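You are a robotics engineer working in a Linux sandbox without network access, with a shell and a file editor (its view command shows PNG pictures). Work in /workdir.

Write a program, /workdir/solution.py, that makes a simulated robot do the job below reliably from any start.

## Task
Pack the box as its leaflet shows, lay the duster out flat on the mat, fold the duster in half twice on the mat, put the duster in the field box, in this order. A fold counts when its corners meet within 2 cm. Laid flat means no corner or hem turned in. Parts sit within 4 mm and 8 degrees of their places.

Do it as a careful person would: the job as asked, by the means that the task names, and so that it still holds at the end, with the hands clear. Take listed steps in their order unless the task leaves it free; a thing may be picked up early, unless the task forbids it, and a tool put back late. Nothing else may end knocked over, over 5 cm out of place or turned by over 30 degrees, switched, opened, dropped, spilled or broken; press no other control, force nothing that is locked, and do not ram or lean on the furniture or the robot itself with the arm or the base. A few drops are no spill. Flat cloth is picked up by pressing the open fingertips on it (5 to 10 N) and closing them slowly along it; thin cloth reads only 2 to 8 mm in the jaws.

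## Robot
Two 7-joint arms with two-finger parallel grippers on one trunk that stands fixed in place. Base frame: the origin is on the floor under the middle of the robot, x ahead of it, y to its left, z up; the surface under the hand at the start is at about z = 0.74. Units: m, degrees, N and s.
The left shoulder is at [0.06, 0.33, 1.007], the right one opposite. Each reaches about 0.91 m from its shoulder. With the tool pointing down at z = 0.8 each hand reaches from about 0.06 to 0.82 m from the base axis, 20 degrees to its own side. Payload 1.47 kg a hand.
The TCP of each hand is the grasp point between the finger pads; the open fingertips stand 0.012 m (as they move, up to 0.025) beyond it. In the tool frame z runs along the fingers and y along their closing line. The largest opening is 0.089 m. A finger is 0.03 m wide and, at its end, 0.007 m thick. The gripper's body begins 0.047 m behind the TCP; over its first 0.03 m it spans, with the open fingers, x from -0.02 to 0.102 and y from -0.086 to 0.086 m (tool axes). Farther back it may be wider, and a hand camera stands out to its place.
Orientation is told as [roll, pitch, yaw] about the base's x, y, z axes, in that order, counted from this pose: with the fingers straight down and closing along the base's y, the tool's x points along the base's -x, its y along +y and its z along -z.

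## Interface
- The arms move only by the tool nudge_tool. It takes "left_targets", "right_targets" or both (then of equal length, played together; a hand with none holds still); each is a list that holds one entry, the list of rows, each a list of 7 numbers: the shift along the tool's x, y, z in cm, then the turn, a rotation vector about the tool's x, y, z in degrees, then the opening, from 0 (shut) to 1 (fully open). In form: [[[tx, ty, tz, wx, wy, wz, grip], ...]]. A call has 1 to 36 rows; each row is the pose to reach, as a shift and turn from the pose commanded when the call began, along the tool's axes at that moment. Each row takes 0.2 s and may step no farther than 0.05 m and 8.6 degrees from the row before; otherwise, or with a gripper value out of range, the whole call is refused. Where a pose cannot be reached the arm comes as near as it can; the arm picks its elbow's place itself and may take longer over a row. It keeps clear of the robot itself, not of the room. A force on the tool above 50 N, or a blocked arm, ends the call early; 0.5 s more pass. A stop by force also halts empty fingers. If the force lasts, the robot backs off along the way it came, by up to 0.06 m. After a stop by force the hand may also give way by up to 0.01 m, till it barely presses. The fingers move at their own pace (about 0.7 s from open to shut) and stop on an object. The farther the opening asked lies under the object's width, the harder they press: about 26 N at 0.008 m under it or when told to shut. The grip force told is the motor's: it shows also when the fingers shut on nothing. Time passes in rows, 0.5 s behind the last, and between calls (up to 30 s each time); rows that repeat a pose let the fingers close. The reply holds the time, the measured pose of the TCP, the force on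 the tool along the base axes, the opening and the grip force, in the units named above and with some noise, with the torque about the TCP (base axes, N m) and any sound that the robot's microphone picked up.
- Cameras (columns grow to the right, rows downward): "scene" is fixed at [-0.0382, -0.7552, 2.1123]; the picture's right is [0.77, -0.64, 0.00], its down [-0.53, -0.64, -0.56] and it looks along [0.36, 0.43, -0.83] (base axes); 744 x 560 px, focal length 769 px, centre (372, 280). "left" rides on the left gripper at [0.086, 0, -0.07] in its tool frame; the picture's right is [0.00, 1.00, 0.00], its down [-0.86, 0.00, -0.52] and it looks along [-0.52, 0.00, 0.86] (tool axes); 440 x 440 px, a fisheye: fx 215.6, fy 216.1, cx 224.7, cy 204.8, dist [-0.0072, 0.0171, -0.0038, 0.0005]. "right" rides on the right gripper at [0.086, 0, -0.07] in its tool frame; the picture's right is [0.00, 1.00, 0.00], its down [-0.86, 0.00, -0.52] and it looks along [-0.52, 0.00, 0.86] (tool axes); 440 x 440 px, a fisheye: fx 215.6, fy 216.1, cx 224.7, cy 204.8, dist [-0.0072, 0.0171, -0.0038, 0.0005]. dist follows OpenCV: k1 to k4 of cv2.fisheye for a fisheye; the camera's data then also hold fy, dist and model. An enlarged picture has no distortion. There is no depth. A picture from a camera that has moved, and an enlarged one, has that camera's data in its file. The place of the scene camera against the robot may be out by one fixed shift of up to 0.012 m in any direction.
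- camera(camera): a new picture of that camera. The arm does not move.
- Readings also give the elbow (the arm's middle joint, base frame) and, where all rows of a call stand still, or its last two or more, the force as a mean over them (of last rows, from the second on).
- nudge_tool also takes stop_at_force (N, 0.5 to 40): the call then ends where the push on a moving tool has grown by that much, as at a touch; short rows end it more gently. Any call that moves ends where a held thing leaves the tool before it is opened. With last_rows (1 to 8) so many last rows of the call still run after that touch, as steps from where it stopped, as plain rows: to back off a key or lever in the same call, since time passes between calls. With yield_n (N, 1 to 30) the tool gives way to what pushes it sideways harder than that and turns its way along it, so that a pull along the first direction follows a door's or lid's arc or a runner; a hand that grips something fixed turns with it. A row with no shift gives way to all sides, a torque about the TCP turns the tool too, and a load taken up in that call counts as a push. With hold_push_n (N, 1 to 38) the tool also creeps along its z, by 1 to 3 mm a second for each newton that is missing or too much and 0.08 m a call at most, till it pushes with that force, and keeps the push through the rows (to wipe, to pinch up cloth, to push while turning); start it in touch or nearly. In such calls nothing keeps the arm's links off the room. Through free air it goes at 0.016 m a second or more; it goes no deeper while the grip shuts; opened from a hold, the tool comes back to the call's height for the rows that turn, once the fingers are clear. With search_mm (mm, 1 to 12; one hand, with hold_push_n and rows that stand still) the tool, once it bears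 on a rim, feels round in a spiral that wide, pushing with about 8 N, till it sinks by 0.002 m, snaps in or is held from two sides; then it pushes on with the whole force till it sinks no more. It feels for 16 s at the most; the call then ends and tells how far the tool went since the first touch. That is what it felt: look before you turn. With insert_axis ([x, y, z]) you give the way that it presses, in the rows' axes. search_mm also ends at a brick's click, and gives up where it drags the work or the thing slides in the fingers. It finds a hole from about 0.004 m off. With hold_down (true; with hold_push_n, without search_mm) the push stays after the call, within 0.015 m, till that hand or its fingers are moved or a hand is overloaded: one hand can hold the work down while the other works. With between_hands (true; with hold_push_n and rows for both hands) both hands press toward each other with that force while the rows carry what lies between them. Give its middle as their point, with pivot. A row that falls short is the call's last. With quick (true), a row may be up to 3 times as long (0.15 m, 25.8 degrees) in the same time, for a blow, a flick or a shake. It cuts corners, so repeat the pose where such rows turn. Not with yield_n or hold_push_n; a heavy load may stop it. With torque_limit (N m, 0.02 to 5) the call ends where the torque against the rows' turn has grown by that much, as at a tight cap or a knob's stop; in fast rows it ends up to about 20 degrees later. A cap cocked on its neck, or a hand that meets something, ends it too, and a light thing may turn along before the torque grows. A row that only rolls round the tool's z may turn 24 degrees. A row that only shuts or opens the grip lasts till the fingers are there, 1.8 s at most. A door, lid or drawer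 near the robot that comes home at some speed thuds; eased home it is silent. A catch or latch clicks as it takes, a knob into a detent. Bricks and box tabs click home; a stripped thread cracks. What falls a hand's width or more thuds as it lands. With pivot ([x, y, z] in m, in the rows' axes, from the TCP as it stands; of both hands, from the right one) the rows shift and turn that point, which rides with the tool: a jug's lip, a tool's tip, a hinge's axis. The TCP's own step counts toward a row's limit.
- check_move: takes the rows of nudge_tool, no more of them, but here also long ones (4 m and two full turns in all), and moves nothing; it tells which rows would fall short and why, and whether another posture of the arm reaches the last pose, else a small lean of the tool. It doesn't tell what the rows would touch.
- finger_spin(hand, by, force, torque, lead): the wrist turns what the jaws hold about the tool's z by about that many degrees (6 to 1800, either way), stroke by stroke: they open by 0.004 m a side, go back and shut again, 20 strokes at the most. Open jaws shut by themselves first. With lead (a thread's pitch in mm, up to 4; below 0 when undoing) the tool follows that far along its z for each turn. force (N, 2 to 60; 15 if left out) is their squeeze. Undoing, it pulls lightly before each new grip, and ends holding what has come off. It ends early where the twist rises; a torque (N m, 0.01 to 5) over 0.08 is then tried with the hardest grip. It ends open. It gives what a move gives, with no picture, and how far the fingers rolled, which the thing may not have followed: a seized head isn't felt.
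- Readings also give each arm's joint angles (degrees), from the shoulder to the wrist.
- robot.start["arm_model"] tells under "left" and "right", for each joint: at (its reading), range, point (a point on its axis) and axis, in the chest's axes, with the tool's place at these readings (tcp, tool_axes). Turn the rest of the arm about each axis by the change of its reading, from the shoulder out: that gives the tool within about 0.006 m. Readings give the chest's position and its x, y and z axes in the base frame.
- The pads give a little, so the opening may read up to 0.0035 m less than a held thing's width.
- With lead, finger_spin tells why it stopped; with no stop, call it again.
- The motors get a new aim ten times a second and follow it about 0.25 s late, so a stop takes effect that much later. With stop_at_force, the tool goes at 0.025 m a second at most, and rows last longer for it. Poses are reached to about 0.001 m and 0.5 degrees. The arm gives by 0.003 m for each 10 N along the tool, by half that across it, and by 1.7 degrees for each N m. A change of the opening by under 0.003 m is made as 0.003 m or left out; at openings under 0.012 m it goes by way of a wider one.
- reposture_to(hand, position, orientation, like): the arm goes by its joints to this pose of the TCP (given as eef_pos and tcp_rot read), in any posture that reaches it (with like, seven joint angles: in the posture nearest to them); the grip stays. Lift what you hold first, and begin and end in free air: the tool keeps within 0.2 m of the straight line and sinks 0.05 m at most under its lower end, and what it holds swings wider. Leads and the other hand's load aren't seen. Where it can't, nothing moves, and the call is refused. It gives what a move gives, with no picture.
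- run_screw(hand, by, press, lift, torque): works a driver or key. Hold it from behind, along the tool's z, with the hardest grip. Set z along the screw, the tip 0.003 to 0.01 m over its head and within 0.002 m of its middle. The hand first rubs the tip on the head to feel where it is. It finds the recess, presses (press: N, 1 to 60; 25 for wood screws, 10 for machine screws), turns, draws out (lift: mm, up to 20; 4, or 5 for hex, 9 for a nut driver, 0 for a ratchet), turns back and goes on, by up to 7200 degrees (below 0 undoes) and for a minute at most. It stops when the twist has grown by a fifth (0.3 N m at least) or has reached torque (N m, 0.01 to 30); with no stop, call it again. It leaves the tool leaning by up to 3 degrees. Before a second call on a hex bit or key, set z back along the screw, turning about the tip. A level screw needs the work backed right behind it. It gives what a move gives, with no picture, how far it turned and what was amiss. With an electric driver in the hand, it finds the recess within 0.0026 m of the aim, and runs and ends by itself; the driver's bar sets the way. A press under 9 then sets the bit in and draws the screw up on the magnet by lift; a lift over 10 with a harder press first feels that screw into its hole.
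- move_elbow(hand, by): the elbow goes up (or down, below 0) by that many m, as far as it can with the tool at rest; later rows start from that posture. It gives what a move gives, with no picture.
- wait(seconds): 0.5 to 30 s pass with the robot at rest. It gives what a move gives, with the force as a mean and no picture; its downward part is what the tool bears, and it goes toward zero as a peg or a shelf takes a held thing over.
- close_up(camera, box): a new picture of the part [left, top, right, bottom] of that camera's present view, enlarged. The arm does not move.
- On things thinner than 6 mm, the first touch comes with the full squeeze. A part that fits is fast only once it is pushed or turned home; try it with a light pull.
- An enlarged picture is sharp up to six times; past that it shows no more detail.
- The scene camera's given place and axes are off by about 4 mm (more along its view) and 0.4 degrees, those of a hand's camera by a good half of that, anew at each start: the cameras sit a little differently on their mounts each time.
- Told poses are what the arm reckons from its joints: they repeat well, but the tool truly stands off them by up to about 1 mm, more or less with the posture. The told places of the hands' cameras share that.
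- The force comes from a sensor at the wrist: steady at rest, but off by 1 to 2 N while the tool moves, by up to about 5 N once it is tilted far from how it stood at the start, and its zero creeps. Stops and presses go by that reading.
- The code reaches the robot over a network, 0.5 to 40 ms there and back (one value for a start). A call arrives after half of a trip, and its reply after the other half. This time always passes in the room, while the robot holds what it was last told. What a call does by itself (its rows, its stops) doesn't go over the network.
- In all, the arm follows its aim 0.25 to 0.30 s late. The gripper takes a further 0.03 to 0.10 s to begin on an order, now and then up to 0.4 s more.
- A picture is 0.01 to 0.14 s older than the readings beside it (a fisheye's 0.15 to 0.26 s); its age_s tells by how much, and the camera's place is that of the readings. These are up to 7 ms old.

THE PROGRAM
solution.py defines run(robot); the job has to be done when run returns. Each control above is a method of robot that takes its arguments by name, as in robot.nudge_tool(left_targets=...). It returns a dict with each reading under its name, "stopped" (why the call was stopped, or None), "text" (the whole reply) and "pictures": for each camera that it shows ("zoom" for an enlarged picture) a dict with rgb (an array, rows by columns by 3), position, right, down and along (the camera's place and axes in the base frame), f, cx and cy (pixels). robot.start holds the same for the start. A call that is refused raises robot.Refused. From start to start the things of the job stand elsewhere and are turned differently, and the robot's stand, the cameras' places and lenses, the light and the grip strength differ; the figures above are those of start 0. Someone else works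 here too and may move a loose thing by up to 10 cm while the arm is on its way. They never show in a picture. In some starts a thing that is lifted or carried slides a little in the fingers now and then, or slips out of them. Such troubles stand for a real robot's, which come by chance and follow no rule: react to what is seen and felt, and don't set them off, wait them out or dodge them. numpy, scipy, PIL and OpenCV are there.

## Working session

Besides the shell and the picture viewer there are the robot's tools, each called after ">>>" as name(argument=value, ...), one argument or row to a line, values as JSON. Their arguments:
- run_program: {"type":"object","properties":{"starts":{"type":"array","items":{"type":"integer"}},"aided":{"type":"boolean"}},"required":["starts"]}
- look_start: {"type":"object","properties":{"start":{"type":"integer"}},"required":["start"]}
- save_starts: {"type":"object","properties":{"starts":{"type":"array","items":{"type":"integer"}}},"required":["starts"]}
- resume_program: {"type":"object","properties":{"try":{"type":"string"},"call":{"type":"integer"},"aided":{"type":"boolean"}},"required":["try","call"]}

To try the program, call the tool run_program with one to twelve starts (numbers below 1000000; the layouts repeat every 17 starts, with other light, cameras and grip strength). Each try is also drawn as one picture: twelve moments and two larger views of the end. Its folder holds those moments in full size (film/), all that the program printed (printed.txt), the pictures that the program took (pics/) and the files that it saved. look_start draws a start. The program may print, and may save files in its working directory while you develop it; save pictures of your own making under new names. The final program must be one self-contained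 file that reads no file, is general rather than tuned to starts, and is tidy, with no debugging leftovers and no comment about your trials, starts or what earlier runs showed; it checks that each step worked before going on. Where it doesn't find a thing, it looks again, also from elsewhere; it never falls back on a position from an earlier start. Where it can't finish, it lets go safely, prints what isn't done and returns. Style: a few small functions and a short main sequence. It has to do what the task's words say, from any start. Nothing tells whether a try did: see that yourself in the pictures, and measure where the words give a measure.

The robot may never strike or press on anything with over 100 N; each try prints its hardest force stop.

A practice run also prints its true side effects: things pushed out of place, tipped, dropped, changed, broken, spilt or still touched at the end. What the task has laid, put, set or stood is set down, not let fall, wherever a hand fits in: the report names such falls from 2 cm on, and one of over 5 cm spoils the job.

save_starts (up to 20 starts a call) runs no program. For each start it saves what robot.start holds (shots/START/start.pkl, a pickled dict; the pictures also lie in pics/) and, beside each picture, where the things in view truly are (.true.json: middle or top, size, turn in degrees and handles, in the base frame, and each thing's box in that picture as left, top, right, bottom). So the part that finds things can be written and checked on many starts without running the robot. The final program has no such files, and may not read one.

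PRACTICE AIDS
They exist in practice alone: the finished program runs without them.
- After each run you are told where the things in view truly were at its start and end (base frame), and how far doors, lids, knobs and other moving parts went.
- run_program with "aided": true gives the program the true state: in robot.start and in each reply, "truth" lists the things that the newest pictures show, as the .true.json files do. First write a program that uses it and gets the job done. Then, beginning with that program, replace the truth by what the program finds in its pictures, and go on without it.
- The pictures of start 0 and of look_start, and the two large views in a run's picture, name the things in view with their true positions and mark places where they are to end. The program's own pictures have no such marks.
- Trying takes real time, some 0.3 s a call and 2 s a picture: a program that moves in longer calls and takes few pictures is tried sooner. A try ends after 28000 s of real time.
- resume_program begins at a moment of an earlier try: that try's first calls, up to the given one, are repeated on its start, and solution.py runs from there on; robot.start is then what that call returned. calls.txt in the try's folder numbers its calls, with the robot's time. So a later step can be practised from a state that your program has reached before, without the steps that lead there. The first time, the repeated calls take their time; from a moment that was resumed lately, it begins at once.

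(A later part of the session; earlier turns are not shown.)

View /workdir/tmp/m.png

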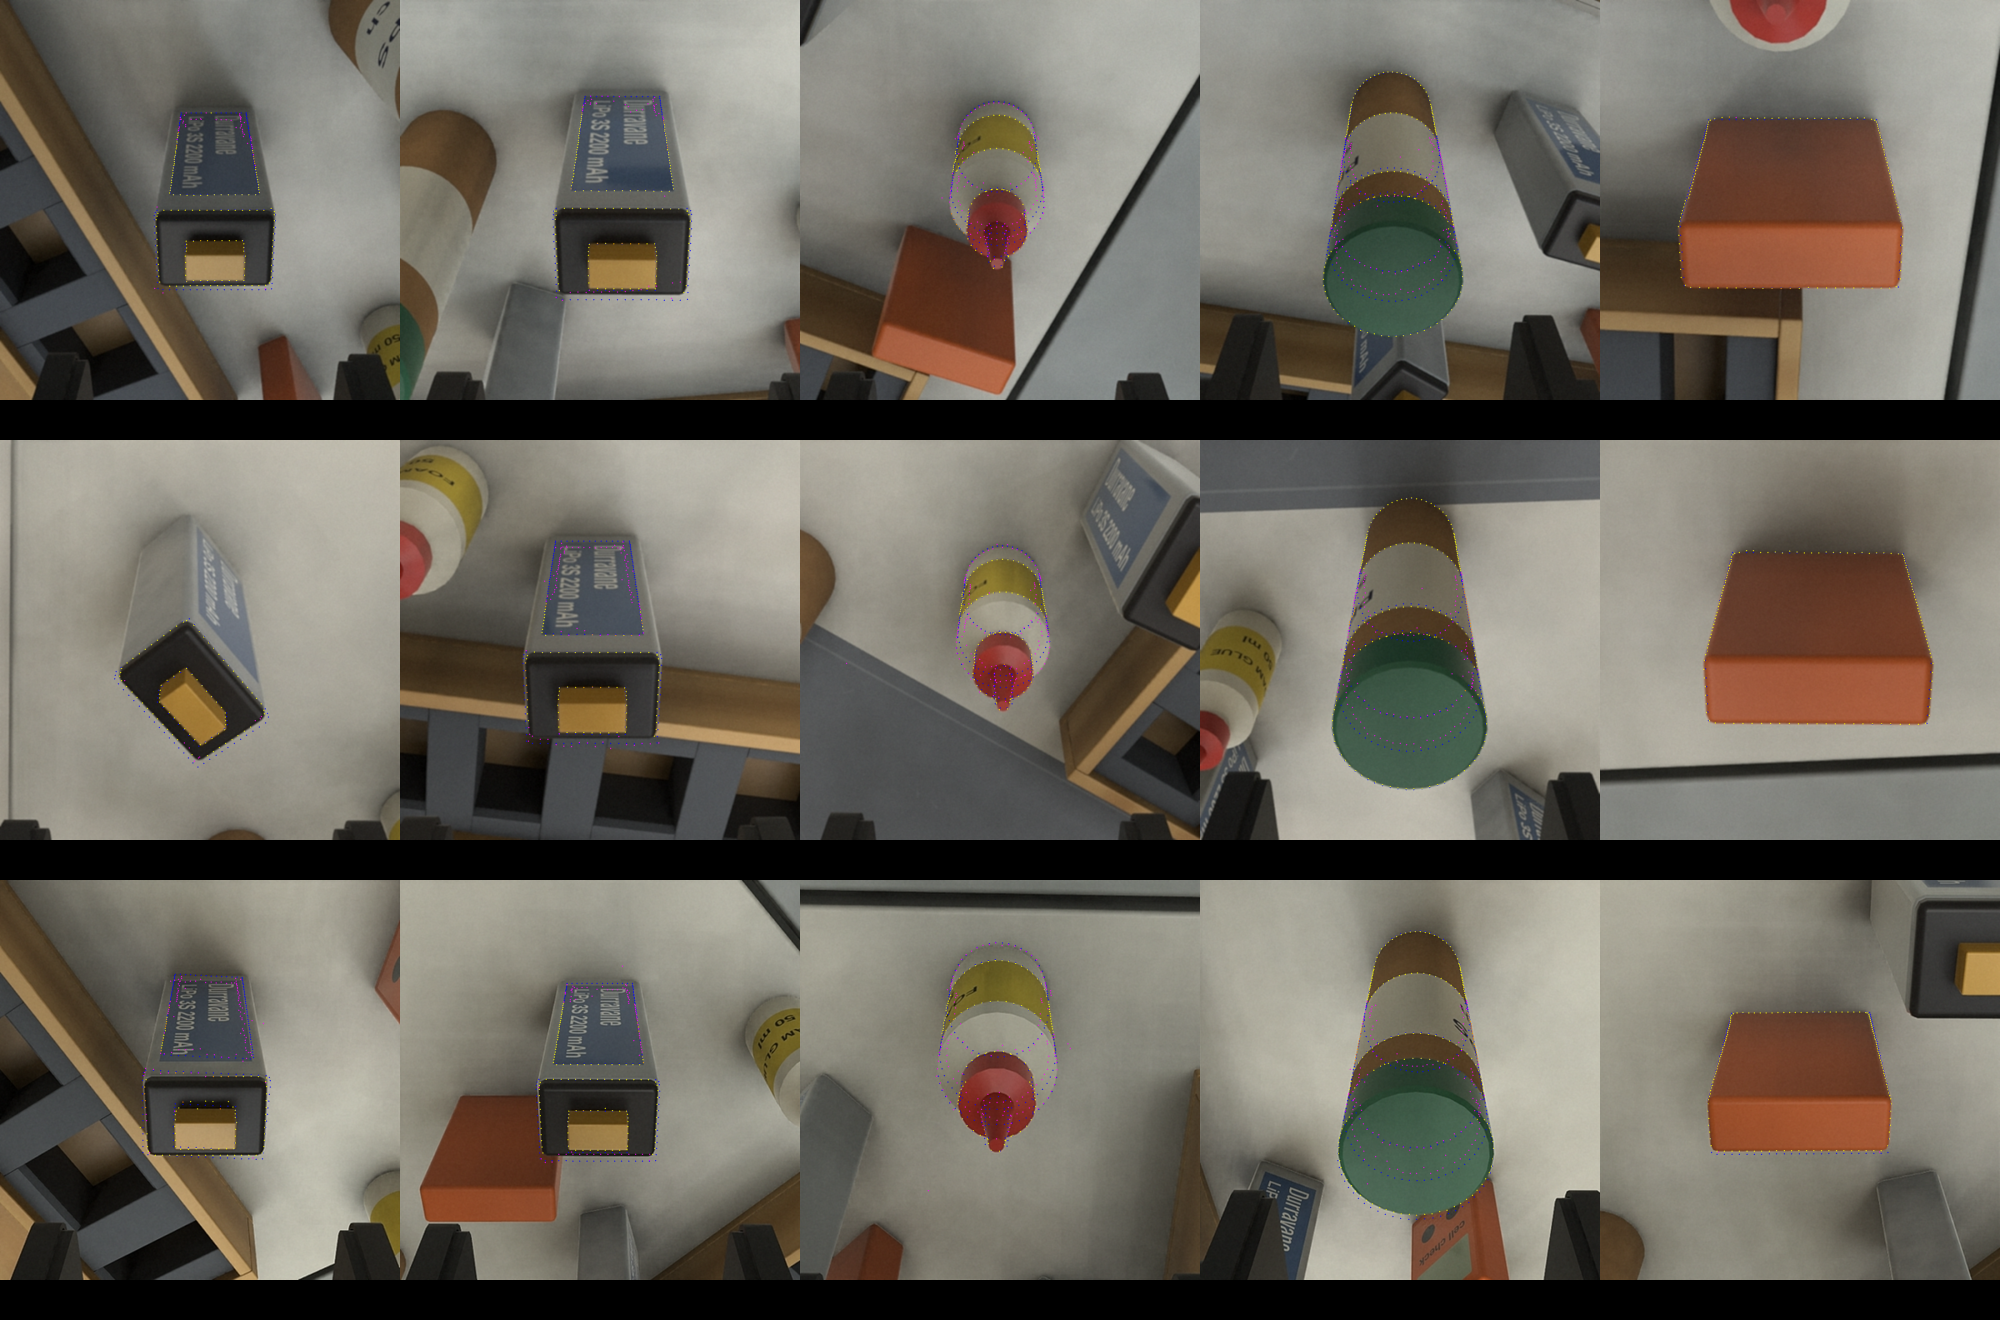

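```bash
cd /workdir; cat dev/core.py; cat dev/mk.sh; cat dev/guard.py
```

```text
import itertools

import numpy as np
import cv2
from scipy import ndimage, optimize
from scipy.spatial.transform import Rotation as Rot

TABLE = 0.74
HANDS = ('left', 'right')
SIDE = {'left': 1, 'right': -1}
OTHER = {'left': 'right', 'right': 'left'}
SHOULDER = {'left': np.array([0.06, 0.33, 1.007]), 'right': np.array([0.06, -0.33, 1.007])}
FULL_OPEN = 0.0887
TOOL_DOWN = np.diag([-1.0, 1.0, -1.0])


class Trouble(Exception):
    """A step could not be done."""


def note(*words):
    pass


def unit(deg):
    return np.array([np.cos(np.radians(deg)), np.sin(np.radians(deg))])


def bearing(v):
    return float(np.degrees(np.arctan2(v[1], v[0])))


def wrap(deg, period=360):
    return (deg + period / 2) % period - period / 2


def dist(a, b):
    return float(np.linalg.norm(np.asarray(a) - np.asarray(b)))


def orient(yaw, lean=(0, 0)):
    """Tool axes for a yaw and a lean (degrees, the level direction in which the fingers point)."""
    tilt = Rot.from_rotvec([lean[1], -lean[0], 0], degrees=True)
    return (tilt * Rot.from_euler('z', yaw, degrees=True)).as_matrix() @ TOOL_DOWN


def azimuth(hand, p):
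    return bearing(np.asarray(p[:2]) - SHOULDER[hand][:2])


def wrist_span(hand, p, lean=(0, 0)):
    """Distance from the shoulder to the wrist; the arm is straight at 0.649 m."""
    z = orient(0, lean)[:, 2]
    w = np.asarray(p) - 0.247 * z - SHOULDER[hand]
    return np.hypot(w @ z, np.linalg.norm(w - (w @ z) * z) - 0.076)


def pose(p, yaw, lean=(0, 0), grip=0.0):
    return np.array([*p, yaw, *lean, grip], float)


def reaching(hand, p, yaw, grip=0.0):
    """A pose that leans as much as the arm needs: outward when far away, inward when high and close to the shoulder."""
    out = unit(azimuth(hand, p))
    far = next((a for a in range(0, 80, 2) if wrist_span(hand, p, out * a) < 0.63), 80)
    close = np.clip(200 * (0.38 - dist(p[:2], SHOULDER[hand][:2])), 0, 25) * np.clip((p[2] - 0.8) / 0.15, 0, 1)
    return pose(p, yaw, out * (far or -close), grip)


def wrist_turn(hand, p, yaw):
    """How far the last joint stands from its middle; it ends at about 170 degrees."""
    return abs(yaw - azimuth(hand, p) - 180)


def hull(q):
    """Level corners of the gripper's body and camera at a pose."""
    shape = np.array([[-0.025, 0.088], [0.03, 0.088], [0.105, 0.03], [0.105, -0.03], [0.03, -0.088], [-0.025, -0.088]])
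    return q[:2] + shape @ [-unit(q[3]), unit(q[3] + 90)]


class Arms:
    """Moves the hands through poses [x, y, z, yaw, lean x, lean y, grip]; yaw counts whole turns of the wrist."""

    def __init__(self, robot):
        self.robot = robot
        self.state = robot.start
        self.grip = {h: min(1.0, self.width(h) / FULL_OPEN) for h in HANDS}

    def pos(self, hand):
        return np.array(self.state[hand + '_eef_pos'], float)

    def axes(self, hand):
        return Rot.from_euler('xyz', self.state[hand + '_tcp_rot'], degrees=True).as_matrix() @ TOOL_DOWN

    def force(self, hand):
        return np.array(self.state[hand + '_force'], float)

    def width(self, hand):
        return self.state[hand + '_gripper_width']

    def now(self, hand):
        axes = self.axes(hand)
        z = axes[:, 2]
        lean = unit(bearing(z)) * np.degrees(np.arccos(np.clip(-z[2], -1, 1)))
        yaw = -bearing((orient(0, lean).T @ axes)[:, 0])
        guess = azimuth(hand, self.pos(hand)) + 180 + SIDE[hand] * self.state[hand + '_joint angles'][6]
        return pose(self.pos(hand), guess + wrap(yaw - guess), lean, self.grip[hand])

    def but(self, hand, p=None, yaw=None, lean=None, grip=None):
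        """The present pose with some of its parts changed."""
        q = self.now(hand)
        for part, value in ((slice(0, 3), p), (3, yaw), (slice(4, 6), lean), (6, grip)):
            if value is not None:
                q[part] = value
        return q

    def send(self, rows, **options):
        for hand, poses in rows.items():
            p, axes = self.pos(hand), self.axes(hand)
            options[hand + '_targets'] = [[
                np.r_[axes.T @ (q[:3] - p) * 100,
                      Rot.from_matrix(axes.T @ orient(q[3], q[4:6])).as_rotvec(degrees=True),
                      np.clip(q[6], 0, 1)].tolist() for q in poses]]
            self.grip[hand] = poses[-1][6]
        self.state = self.robot.nudge_tool(**options)
        note('sent', self.state, len(poses))

    def move(self, ways, step=0.045, turn=8.0, **options):
        """Plays lists of waypoints, one list a hand, together. Tells whether all hands arrived."""
        if options.get('quick'):
            step, turn = 2 * step, 2.5 * turn
        rows = {h: [self.now(h)] for h in ways}
        for k in range(max(len(w) for w in ways.values())):
            legs = {h: (rows[h][-1], w[min(k, len(w) - 1)]) for h, w in ways.items()}
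            n = max(max(dist(a[:3], b[:3]) / step, np.linalg.norm(a[3:6] - b[3:6]) / turn * 1.05, 1) for a, b in legs.values())
            n = int(np.ceil(n))
            for h, (a, b) in legs.items():
                rows[h] += [a + (b - a) * i / n for i in range(1, n + 1)]
        rows = {h: r[1:] for h, r in rows.items()}
        while True:
            n = min(next((i for i, q in enumerate(r[:36]) if np.linalg.norm(q[3:6] - self.now(h)[3:6]) > 165), 36)
                    for h, r in rows.items())
            part = {h: r[:n] for h, r in rows.items()}
            rows = {h: r[n:] for h, r in rows.items()}
            self.send(part, **options)
            if self.state['stopped'] or any(dist(self.pos(h), r[-1][:3]) > 0.012 for h, r in part.items()):
                note('short', {h: (self.now(h), r[-1]) for h, r in part.items()})
                return False
            if not any(rows.values()):
                return True

    def aim_camera(self, poses):
        """Goes quickly to these poses and rests there, since a picture is older than the readings."""
        return self.move({h: [q] * 3 for h, q in poses.items()}, quick=True)

    def picture(self, camera):
        reply = self.robot.camera(camera=camera)
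        note('picture', reply)
        return reply['pictures'][camera]

    def zoom(self, camera, points):
        """An enlarged picture that just holds these points."""
        cam = lens(self, camera)
        uv = project(cam, np.asarray(points, float))
        size = np.array(cam['rgb'].shape[1::-1])
        lo, hi = np.clip(uv.min(0), 0, size - 20), np.clip(uv.max(0), 20, size)
        reply = self.robot.close_up(camera=camera, box=[int(v) for v in (*lo, *np.maximum(hi, lo + 19))])
        note('picture', reply)
        return reply['pictures']['zoom']


def lens(arms, camera):
    """The camera's data at the present pose, good enough to aim an enlargement."""
    cam = dict(arms.robot.start['pictures'][camera])
    if camera != 'scene':
        axes = arms.axes(camera)
        cam.update(position=arms.pos(camera) + axes @ [0.086, 0, -0.07], right=axes[:, 1],
                   down=axes @ [-0.855, 0, -0.518], along=axes @ [-0.518, 0, 0.855])
    return cam


def project(pic, points):
    d = np.asarray(points, float) - pic['position']
    x, y, z = d @ pic['right'], d @ pic['down'], d @ pic['along']
    if pic.get('model') == 'fisheye':
        r = np.hypot(x, y) + 1e-12
        t = np.arctan2(r, z)
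        scale = t * np.polyval([*pic['dist'][::-1], 1], t * t) / r
    else:
        scale = 1 / np.maximum(z, 1e-3)
    return np.stack([pic['cx'] + pic['f'] * scale * x, pic['cy'] + pic.get('fy', pic['f']) * scale * y], -1)


def sample(pic, points, image=None):
    """The picture's colours at a grid of points in space; black outside the picture."""
    uv = (project(pic, points) - 0.5).astype(np.float32)
    return cv2.remap(pic['rgb'] if image is None else image, uv[..., 0], uv[..., 1], cv2.INTER_LINEAR)


class Plan:
    """A level grid; rows run along x and columns along y."""

    def __init__(self, centre, half, z=TABLE, res=0.001):
        self.res, self.origin = res, np.asarray(centre[:2]) - half
        n = np.round(2 * np.broadcast_to(half, 2) / res).astype(int)
        x, y = np.meshgrid(*(self.origin[i] + res * np.arange(n[i]) for i in (0, 1)), indexing='ij')
        self.points = np.dstack([x, y, np.full_like(x, z)])

    def xy(self, pixels):
        """Base coordinates of (column, row) pixels."""
        return self.origin + self.res * np.asarray(pixels, float)[..., ::-1]
cd /workdir; cat dev/core.py dev/debug.py dev/see.py dev/cloth.py dev/$1 dev/guard.py > solution.py; python3 -m py_compile solution.py


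_run = run
def run(robot):
    try:
        _run(robot)
    except Exception:
        import traceback
        note(traceback.format_exc())
        print('EXC', traceback.format_exc().strip().split('\n')[-1][:100])
```

```bash
cd /workdir; cat dev/fit.py; cat dev/models.py
```

```text
# ---------------------------------------------------------------- seeing rigid things

# Colours as (hue, spread of the hue, least saturation).
HUES = {'red': (3, 9, 0.45), 'orange': (18, 7.5, 0.36), 'brown': (31, 8, 0.32), 'wood': (34, 9, 0.33), 'amber': (38, 8, 0.33),
        'yellow': (49, 8, 0.4), 'green': (143, 28, 0.24), 'blue': (216, 18, 0.22)}


def likeness(pic, colour):
    """How much each pixel looks like a colour, from 0 to 1."""
    if colour not in pic:
        hue, saturation, value = cv2.split(cv2.cvtColor(cv2.GaussianBlur(np.float32(pic['rgb']), (0, 0), 0.7), cv2.COLOR_RGB2HSV))
        if colour in HUES:
            middle, spread, least = HUES[colour]
            like = np.exp(-(wrap(hue - middle) / spread) ** 4) * (4 * saturation / least - 3)
        elif colour == 'pale':
            like = 3.5 - 10 * saturation
        else:
            like = {'black': 4.7, 'dark': 5.8}[colour] - 8 * value / np.percentile(value, 90)
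        pic[colour] = np.float32(np.clip(like, 0, 1))
    return pic[colour]


def frame(x, y, yaw, z=TABLE):
    """The 4 x 4 place of a thing that stands upright."""
    return moved(np.eye(4), [x, y, z], [0, 0, yaw])


def moved(place, shift, turn=(0, 0, 0)):
    """A place after a shift and a turn (a rotation vector in degrees) along its own axes."""
    step = np.eye(4)
    step[:3, :3], step[:3, 3] = Rot.from_rotvec(turn, degrees=True).as_matrix(), shift
    return place @ step


def put(place, points):
    return np.asarray(points) @ place[:3, :3].T + place[:3, 3]


def ring(a, b, z, round_=False, centre=(0, 0)):
    """The corners of a level rectangle or circle, counterclockwise."""
    flat = unit(np.arange(0, 360, 12)).T if round_ else np.array([[1, 1], [-1, 1], [-1, -1], [1, -1]])
    return np.c_[flat * [a / 2, b / 2] + centre, np.full(len(flat), z)]


def prism(a, b, low, high, round_=False):
    return np.vstack([ring(a, b, low, round_), ring(a, b, high, round_)])


def contour(pic, place, corners, spacing):
    """Points along the picture's outline of a convex solid, in its own axes, and the outward directions in the picture."""
    order = cv2.convexHull(np.float32(project(pic, put(place, corners))), returnPoints=False)[:, 0]
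    loop = corners[np.r_[order, order[0]]]
    arc = np.r_[0, np.cumsum(np.linalg.norm(np.diff(loop, axis=0), axis=1))]
    at = np.arange(spacing / 2, arc[-1] - 1e-4, spacing)
    points, ahead = (np.stack([np.interp(at + d, arc, loop[:, i]) for i in range(3)], 1) for d in (0, 1e-4))
    along = project(pic, put(place, ahead)) - project(pic, put(place, points))
    return points, along[:, ::-1] * [1, -1] / (np.linalg.norm(along, axis=1, keepdims=True) + 1e-12)


def edges(pic, place, solid, reach, spacing):
    """For points on a solid's outline, where the picture shows an edge of its colour, within this reach."""
    corners, colour = solid
    points, normals = contour(pic, place, corners, spacing)
    pixels = project(pic, put(place, points))
    scale = np.linalg.norm(put(place, points) - pic['position'], axis=1) / pic['f']
    half = int(reach / np.median(scale) * 2) + 8
    offsets = np.arange(-half, half + 1) / 2
    u, v = np.float32(pixels[:, None] + offsets[:, None] * normals[:, None] - 0.5).transpose(2, 0, 1)
    shade = cv2.remap(cv2.GaussianBlur(np.sqrt(np.float32(pic['rgb'])), (0, 0), 1), u, v, cv2.INTER_LINEAR, borderMode=cv2.BORDER_REPLICATE)
    strength = np.linalg.norm(np.gradient(shade, axis=1), axis=2)
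    merit = np.sqrt(strength) * np.exp(-(offsets * scale[:, None] / reach) ** 2 / 2)
    merit *= (strength == ndimage.maximum_filter1d(strength, 5, axis=1)) & (abs(offsets) < offsets[-6])
    if colour:
        like = cv2.remap(likeness(pic, colour), u, v, cv2.INTER_LINEAR)
        merit *= np.roll(like, 5, 1) * (1.2 - np.roll(like, -5, 1))
    best, row = merit.argmax(1).clip(1, 2 * half - 1), np.arange(len(points))
    low, peak, high = (strength[row, best + k] for k in (-1, 0, 1))
    found = pixels + normals * (offsets[best] + (high - low) / (4 * (2 * peak - low - high) + 1e-6))[:, None]
    return points, normals * scale[:, None], found, np.clip(merit.max(1) / 0.3, 0, 1)


def fit_edges(pics, stages, arrange, sigmas, spacing):
    """The numbers for which the solids' outlines lie on the pictures' edges, and the share of the outlines that then does.

    arrange(numbers, picture) gives the camera and the place of the solids; sigmas tell how far the numbers may be from zero."""
    numbers, sigmas = np.zeros(len(sigmas)), np.array(sigmas)
    for reach, solids in stages:
        seen = []
        for pic in pics:
            camera, place = arrange(numbers, pic)
            seen.append([np.concatenate(c) for c in zip(*(edges(camera, place, s, reach, spacing) for s in solids))])

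        def misses(numbers):
            views = (arrange(numbers, pic) for pic in pics)
            return np.concatenate([((project(camera, put(place, points)) - found) * normals).sum(1)
                                   for (camera, place), (points, normals, found, _) in zip(views, seen)])
        weights = np.concatenate([s[3] for s in seen])

        def costs(numbers):
            miss = misses(numbers) / (reach / 4)
            return np.r_[weights * np.sign(miss) * np.sqrt(np.log1p(miss ** 2)) * reach / 0.004, numbers / sigmas]
        numbers = optimize.least_squares(costs, numbers, x_scale=sigmas, max_nfev=8).x
    return numbers, np.mean(weights * (abs(misses(numbers)) < 0.6 * reach))


def remounted(pic, error):
    """The picture with its camera shifted and turned along the camera's own axes."""
    axes = np.column_stack([pic['right'], pic['down'], pic['along']])
    right, down, along = (axes @ Rot.from_rotvec(error[3:], degrees=True).as_matrix()).T
    return {**pic, 'position': pic['position'] + axes @ error[:3], 'right': right, 'down': down, 'along': along}


def stand(a, b, low, high, colour, round_=False, x=0.0):
    """A convex solid of one colour, as (corners, colour)."""
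    return prism(a, b, low, high, round_) + [x, 0, 0], colour


class Kind:
    """A kind of part, in its own axes: x through its thin side, z up from its foot. Its first solid gives it away in a picture."""

    def __init__(self, name, size, hold, solids, labels=(), round_=False):
        self.name, self.size, self.hold, self.solids, self.labels, self.round = name, np.array(size), hold, solids, labels, round_
        self.corners = prism(*size[:2], 0, size[2], round_)

    def seen(self, pic, place):
        """Its solids from back to front, with the labels that face the camera last."""
        eye = put(np.linalg.inv(place), pic['position'])
        labels = [s for s in self.labels if (eye[0] - s[0][0, 0]) * np.sign(s[0][0, 0]) > 0.15 * np.linalg.norm(eye)]
        return sorted(self.solids, key=lambda s: -abs(s[0][:, 2].mean() - eye[2])) + labels

    def rests(self, lying):
        """The places in which it can rest on a level top at the origin."""
        if not lying:
            return [frame(0, 0, yaw, 0) for yaw in range(0, 1 if self.round else 360, 10)]
        return [moved(moved(frame(0, 0, yaw, self.size[roll % 180 // 90] / 2), [0, 0, 0], [0, 90, 0]), [0, 0, 0], [0, 0, roll])
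                for yaw in range(0, 360, 10) for roll in range(0, 1 if self.round else 360, 90)]


PACK = Kind('flight pack', (0.024, 0.034, 0.111), 0.08, [
    stand(0.009, 0.016, 0.104, 0.111, 'amber'), stand(0.0232, 0.0332, 0.099, 0.104, 'black')],
    [stand(0, 0.026, 0.008, 0.089, 'blue', x=x) for x in (-0.012, 0.012)])
GLUE = Kind('glue bottle', (0.03, 0.03, 0.102), 0.046, [
    stand(0.017, 0.017, 0.071, 0.083, 'red', True), stand(0.005, 0.005, 0.083, 0.1, 'red', True), stand(0.03, 0.03, 0.054, 0.063, 'pale', True),
    stand(0.03, 0.03, 0.018, 0.054, 'yellow', True), stand(0.03, 0.03, 0, 0.018, 'pale', True)], round_=True)
TUBE = Kind('propeller tube', (0.036, 0.036, 0.135), 0.108, [
    stand(0.036, 0.036, 0.119, 0.135, 'green', True), stand(0.036, 0.036, 0.103, 0.119, 'brown', True),
    stand(0.036, 0.036, 0.054, 0.103, 'pale', True), stand(0.036, 0.036, 0, 0.054, 'brown', True)], round_=True)
CHECKER = Kind('cell checker', (0.016, 0.048, 0.076), 0.053, [stand(0.0152, 0.0472, 0, 0.0756, 'orange')], [stand(0, 0.036, 0.042, 0.067, 'pale', x=-0.008)])

# The field box as its leaflet shows it: the slots in the foam, in their order, as (part, place across the box).
SLOTS = [(PACK, 0.0982), (PACK, 0.0541), (GLUE, 0.005), (TUBE, -0.0492), (CHECKER, -0.0993)]
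BOX, FOAM_X, FOAM_TOP, BOX_FLOOR, BAY_X = np.array([0.272, 0.256, 0.046]), 0.1016, 0.04, 0.006, -0.0315
RIM = [(ring(*BOX), 'wood')]
FOAM = [(ring(0.0572, 0.244, BOX[2], centre=(FOAM_X, 0)), 'dark')]
HOLES = [(ring(kind.size[1] + 0.002, kind.size[0] + 0.002, FOAM_TOP, centre=(FOAM_X, y)), None) for kind, y in SLOTS]


def resemblance(pic, kind, place, blob=None):
    """How well the picture shows the part's colours at this place, from 0 to 1; with a blob, also how well its mark fills that."""
    solids = kind.seen(pic, place)
    outlines = [project(pic, put(place, corners)) - 0.5 for corners, _ in solids]
    lo, hi = (np.clip(v, 0, pic['rgb'].shape[1::-1]).astype(int) for v in (np.vstack(outlines).min(0), np.vstack(outlines).max(0) + 2))
    if (lo == hi).any():
        return 0
    window, canvas = np.s_[lo[1]:hi[1], lo[0]:hi[0]], np.full((hi - lo)[::-1], -1, np.int8)
    colours = list(dict.fromkeys(colour for _, colour in kind.solids + solids))
    for outline, (_, colour) in zip(outlines, solids):
        cv2.fillConvexPoly(canvas, cv2.convexHull(np.int32(16 * (outline - lo))), colours.index(colour), shift=4)
    areas = np.array([(canvas == i).sum() for i in range(len(colours))]) + 1e-6
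    shares = np.array([likeness(pic, colour)[window][canvas == i].sum() for i, colour in enumerate(colours)]) / areas
    if blob is not None:
        shares[0] *= (blob[window][canvas == 0].sum() / blob.sum()) ** 2
    weights = np.sqrt(areas) * [0.2 if colour == 'blue' else 1 for colour in colours]
    weights[0] = max(weights[0], weights[1:].sum() / 2)
    return float(np.exp(np.log(0.02 + 0.98 * shares) @ weights / weights.sum()))


def on_level(pic, pixel, z):
    """Where the ray through a pixel of an enlarged picture meets a level."""
    ray = pic['along'] + (pixel[0] - pic['cx']) / pic['f'] * pic['right'] + (pixel[1] - pic['cy']) / pic['f'] * pic['down']
    return pic['position'] + ray * (z - pic['position'][2]) / ray[2]


def refine(pic, kind, place, reaches):
    """Slides and turns a resting part till its outline lies on the picture's edges."""
    def arrange(numbers, pic):
        shift = frame(*(place[:2, 3] + numbers[:2]), numbers[2], place[2, 3])
        return pic, shift @ moved(np.eye(4), [0, 0, 0], Rot.from_matrix(place[:3, :3]).as_rotvec(degrees=True))
    numbers, _ = fit_edges([pic], [(reach, kind.seen(pic, place)) for reach in reaches], arrange, (0.01, 0.01, 15), 0.002)
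    return arrange(numbers, pic)[1]


def find_parts(pic, kind, allowed, lying=False):
    """The places where parts of this kind rest on the table, as (resemblance, place), the surest first."""
    corners, colour = kind.solids[0]
    labels, count = ndimage.label(ndimage.binary_opening(likeness(pic, colour) > 0.5))
    rests, found = kind.rests(lying), []
    for label in 1 + np.flatnonzero(np.bincount(labels.ravel())[1:] > 25):
        blob = labels == label
        shape = cv2.moments(cv2.convexHull(cv2.findNonZero(np.uint8(blob))))
        pixel = np.array([shape['m10'], shape['m01']]) / shape['m00'] + 0.5
        places = []
        for rest in rests:
            mark = put(rest, corners.mean(0))
            places.append(frame(*(on_level(pic, pixel, TABLE + mark[2]) - mark)[:2], 0) @ rest)
        area = cv2.contourArea(cv2.convexHull(np.float32(project(pic, put(places[0], corners)))))
        if 0.25 < blob.sum() / area < 4 and allowed(on_level(pic, pixel, put(places[0], corners.mean(0))[2])):
            place = refine(pic, kind, max(places, key=lambda p: resemblance(pic, kind, p, blob)), (0.004, 0.002))
            found.append((resemblance(pic, kind, place, blob), place))
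    return sorted(found, key=lambda f: -f[0])
```

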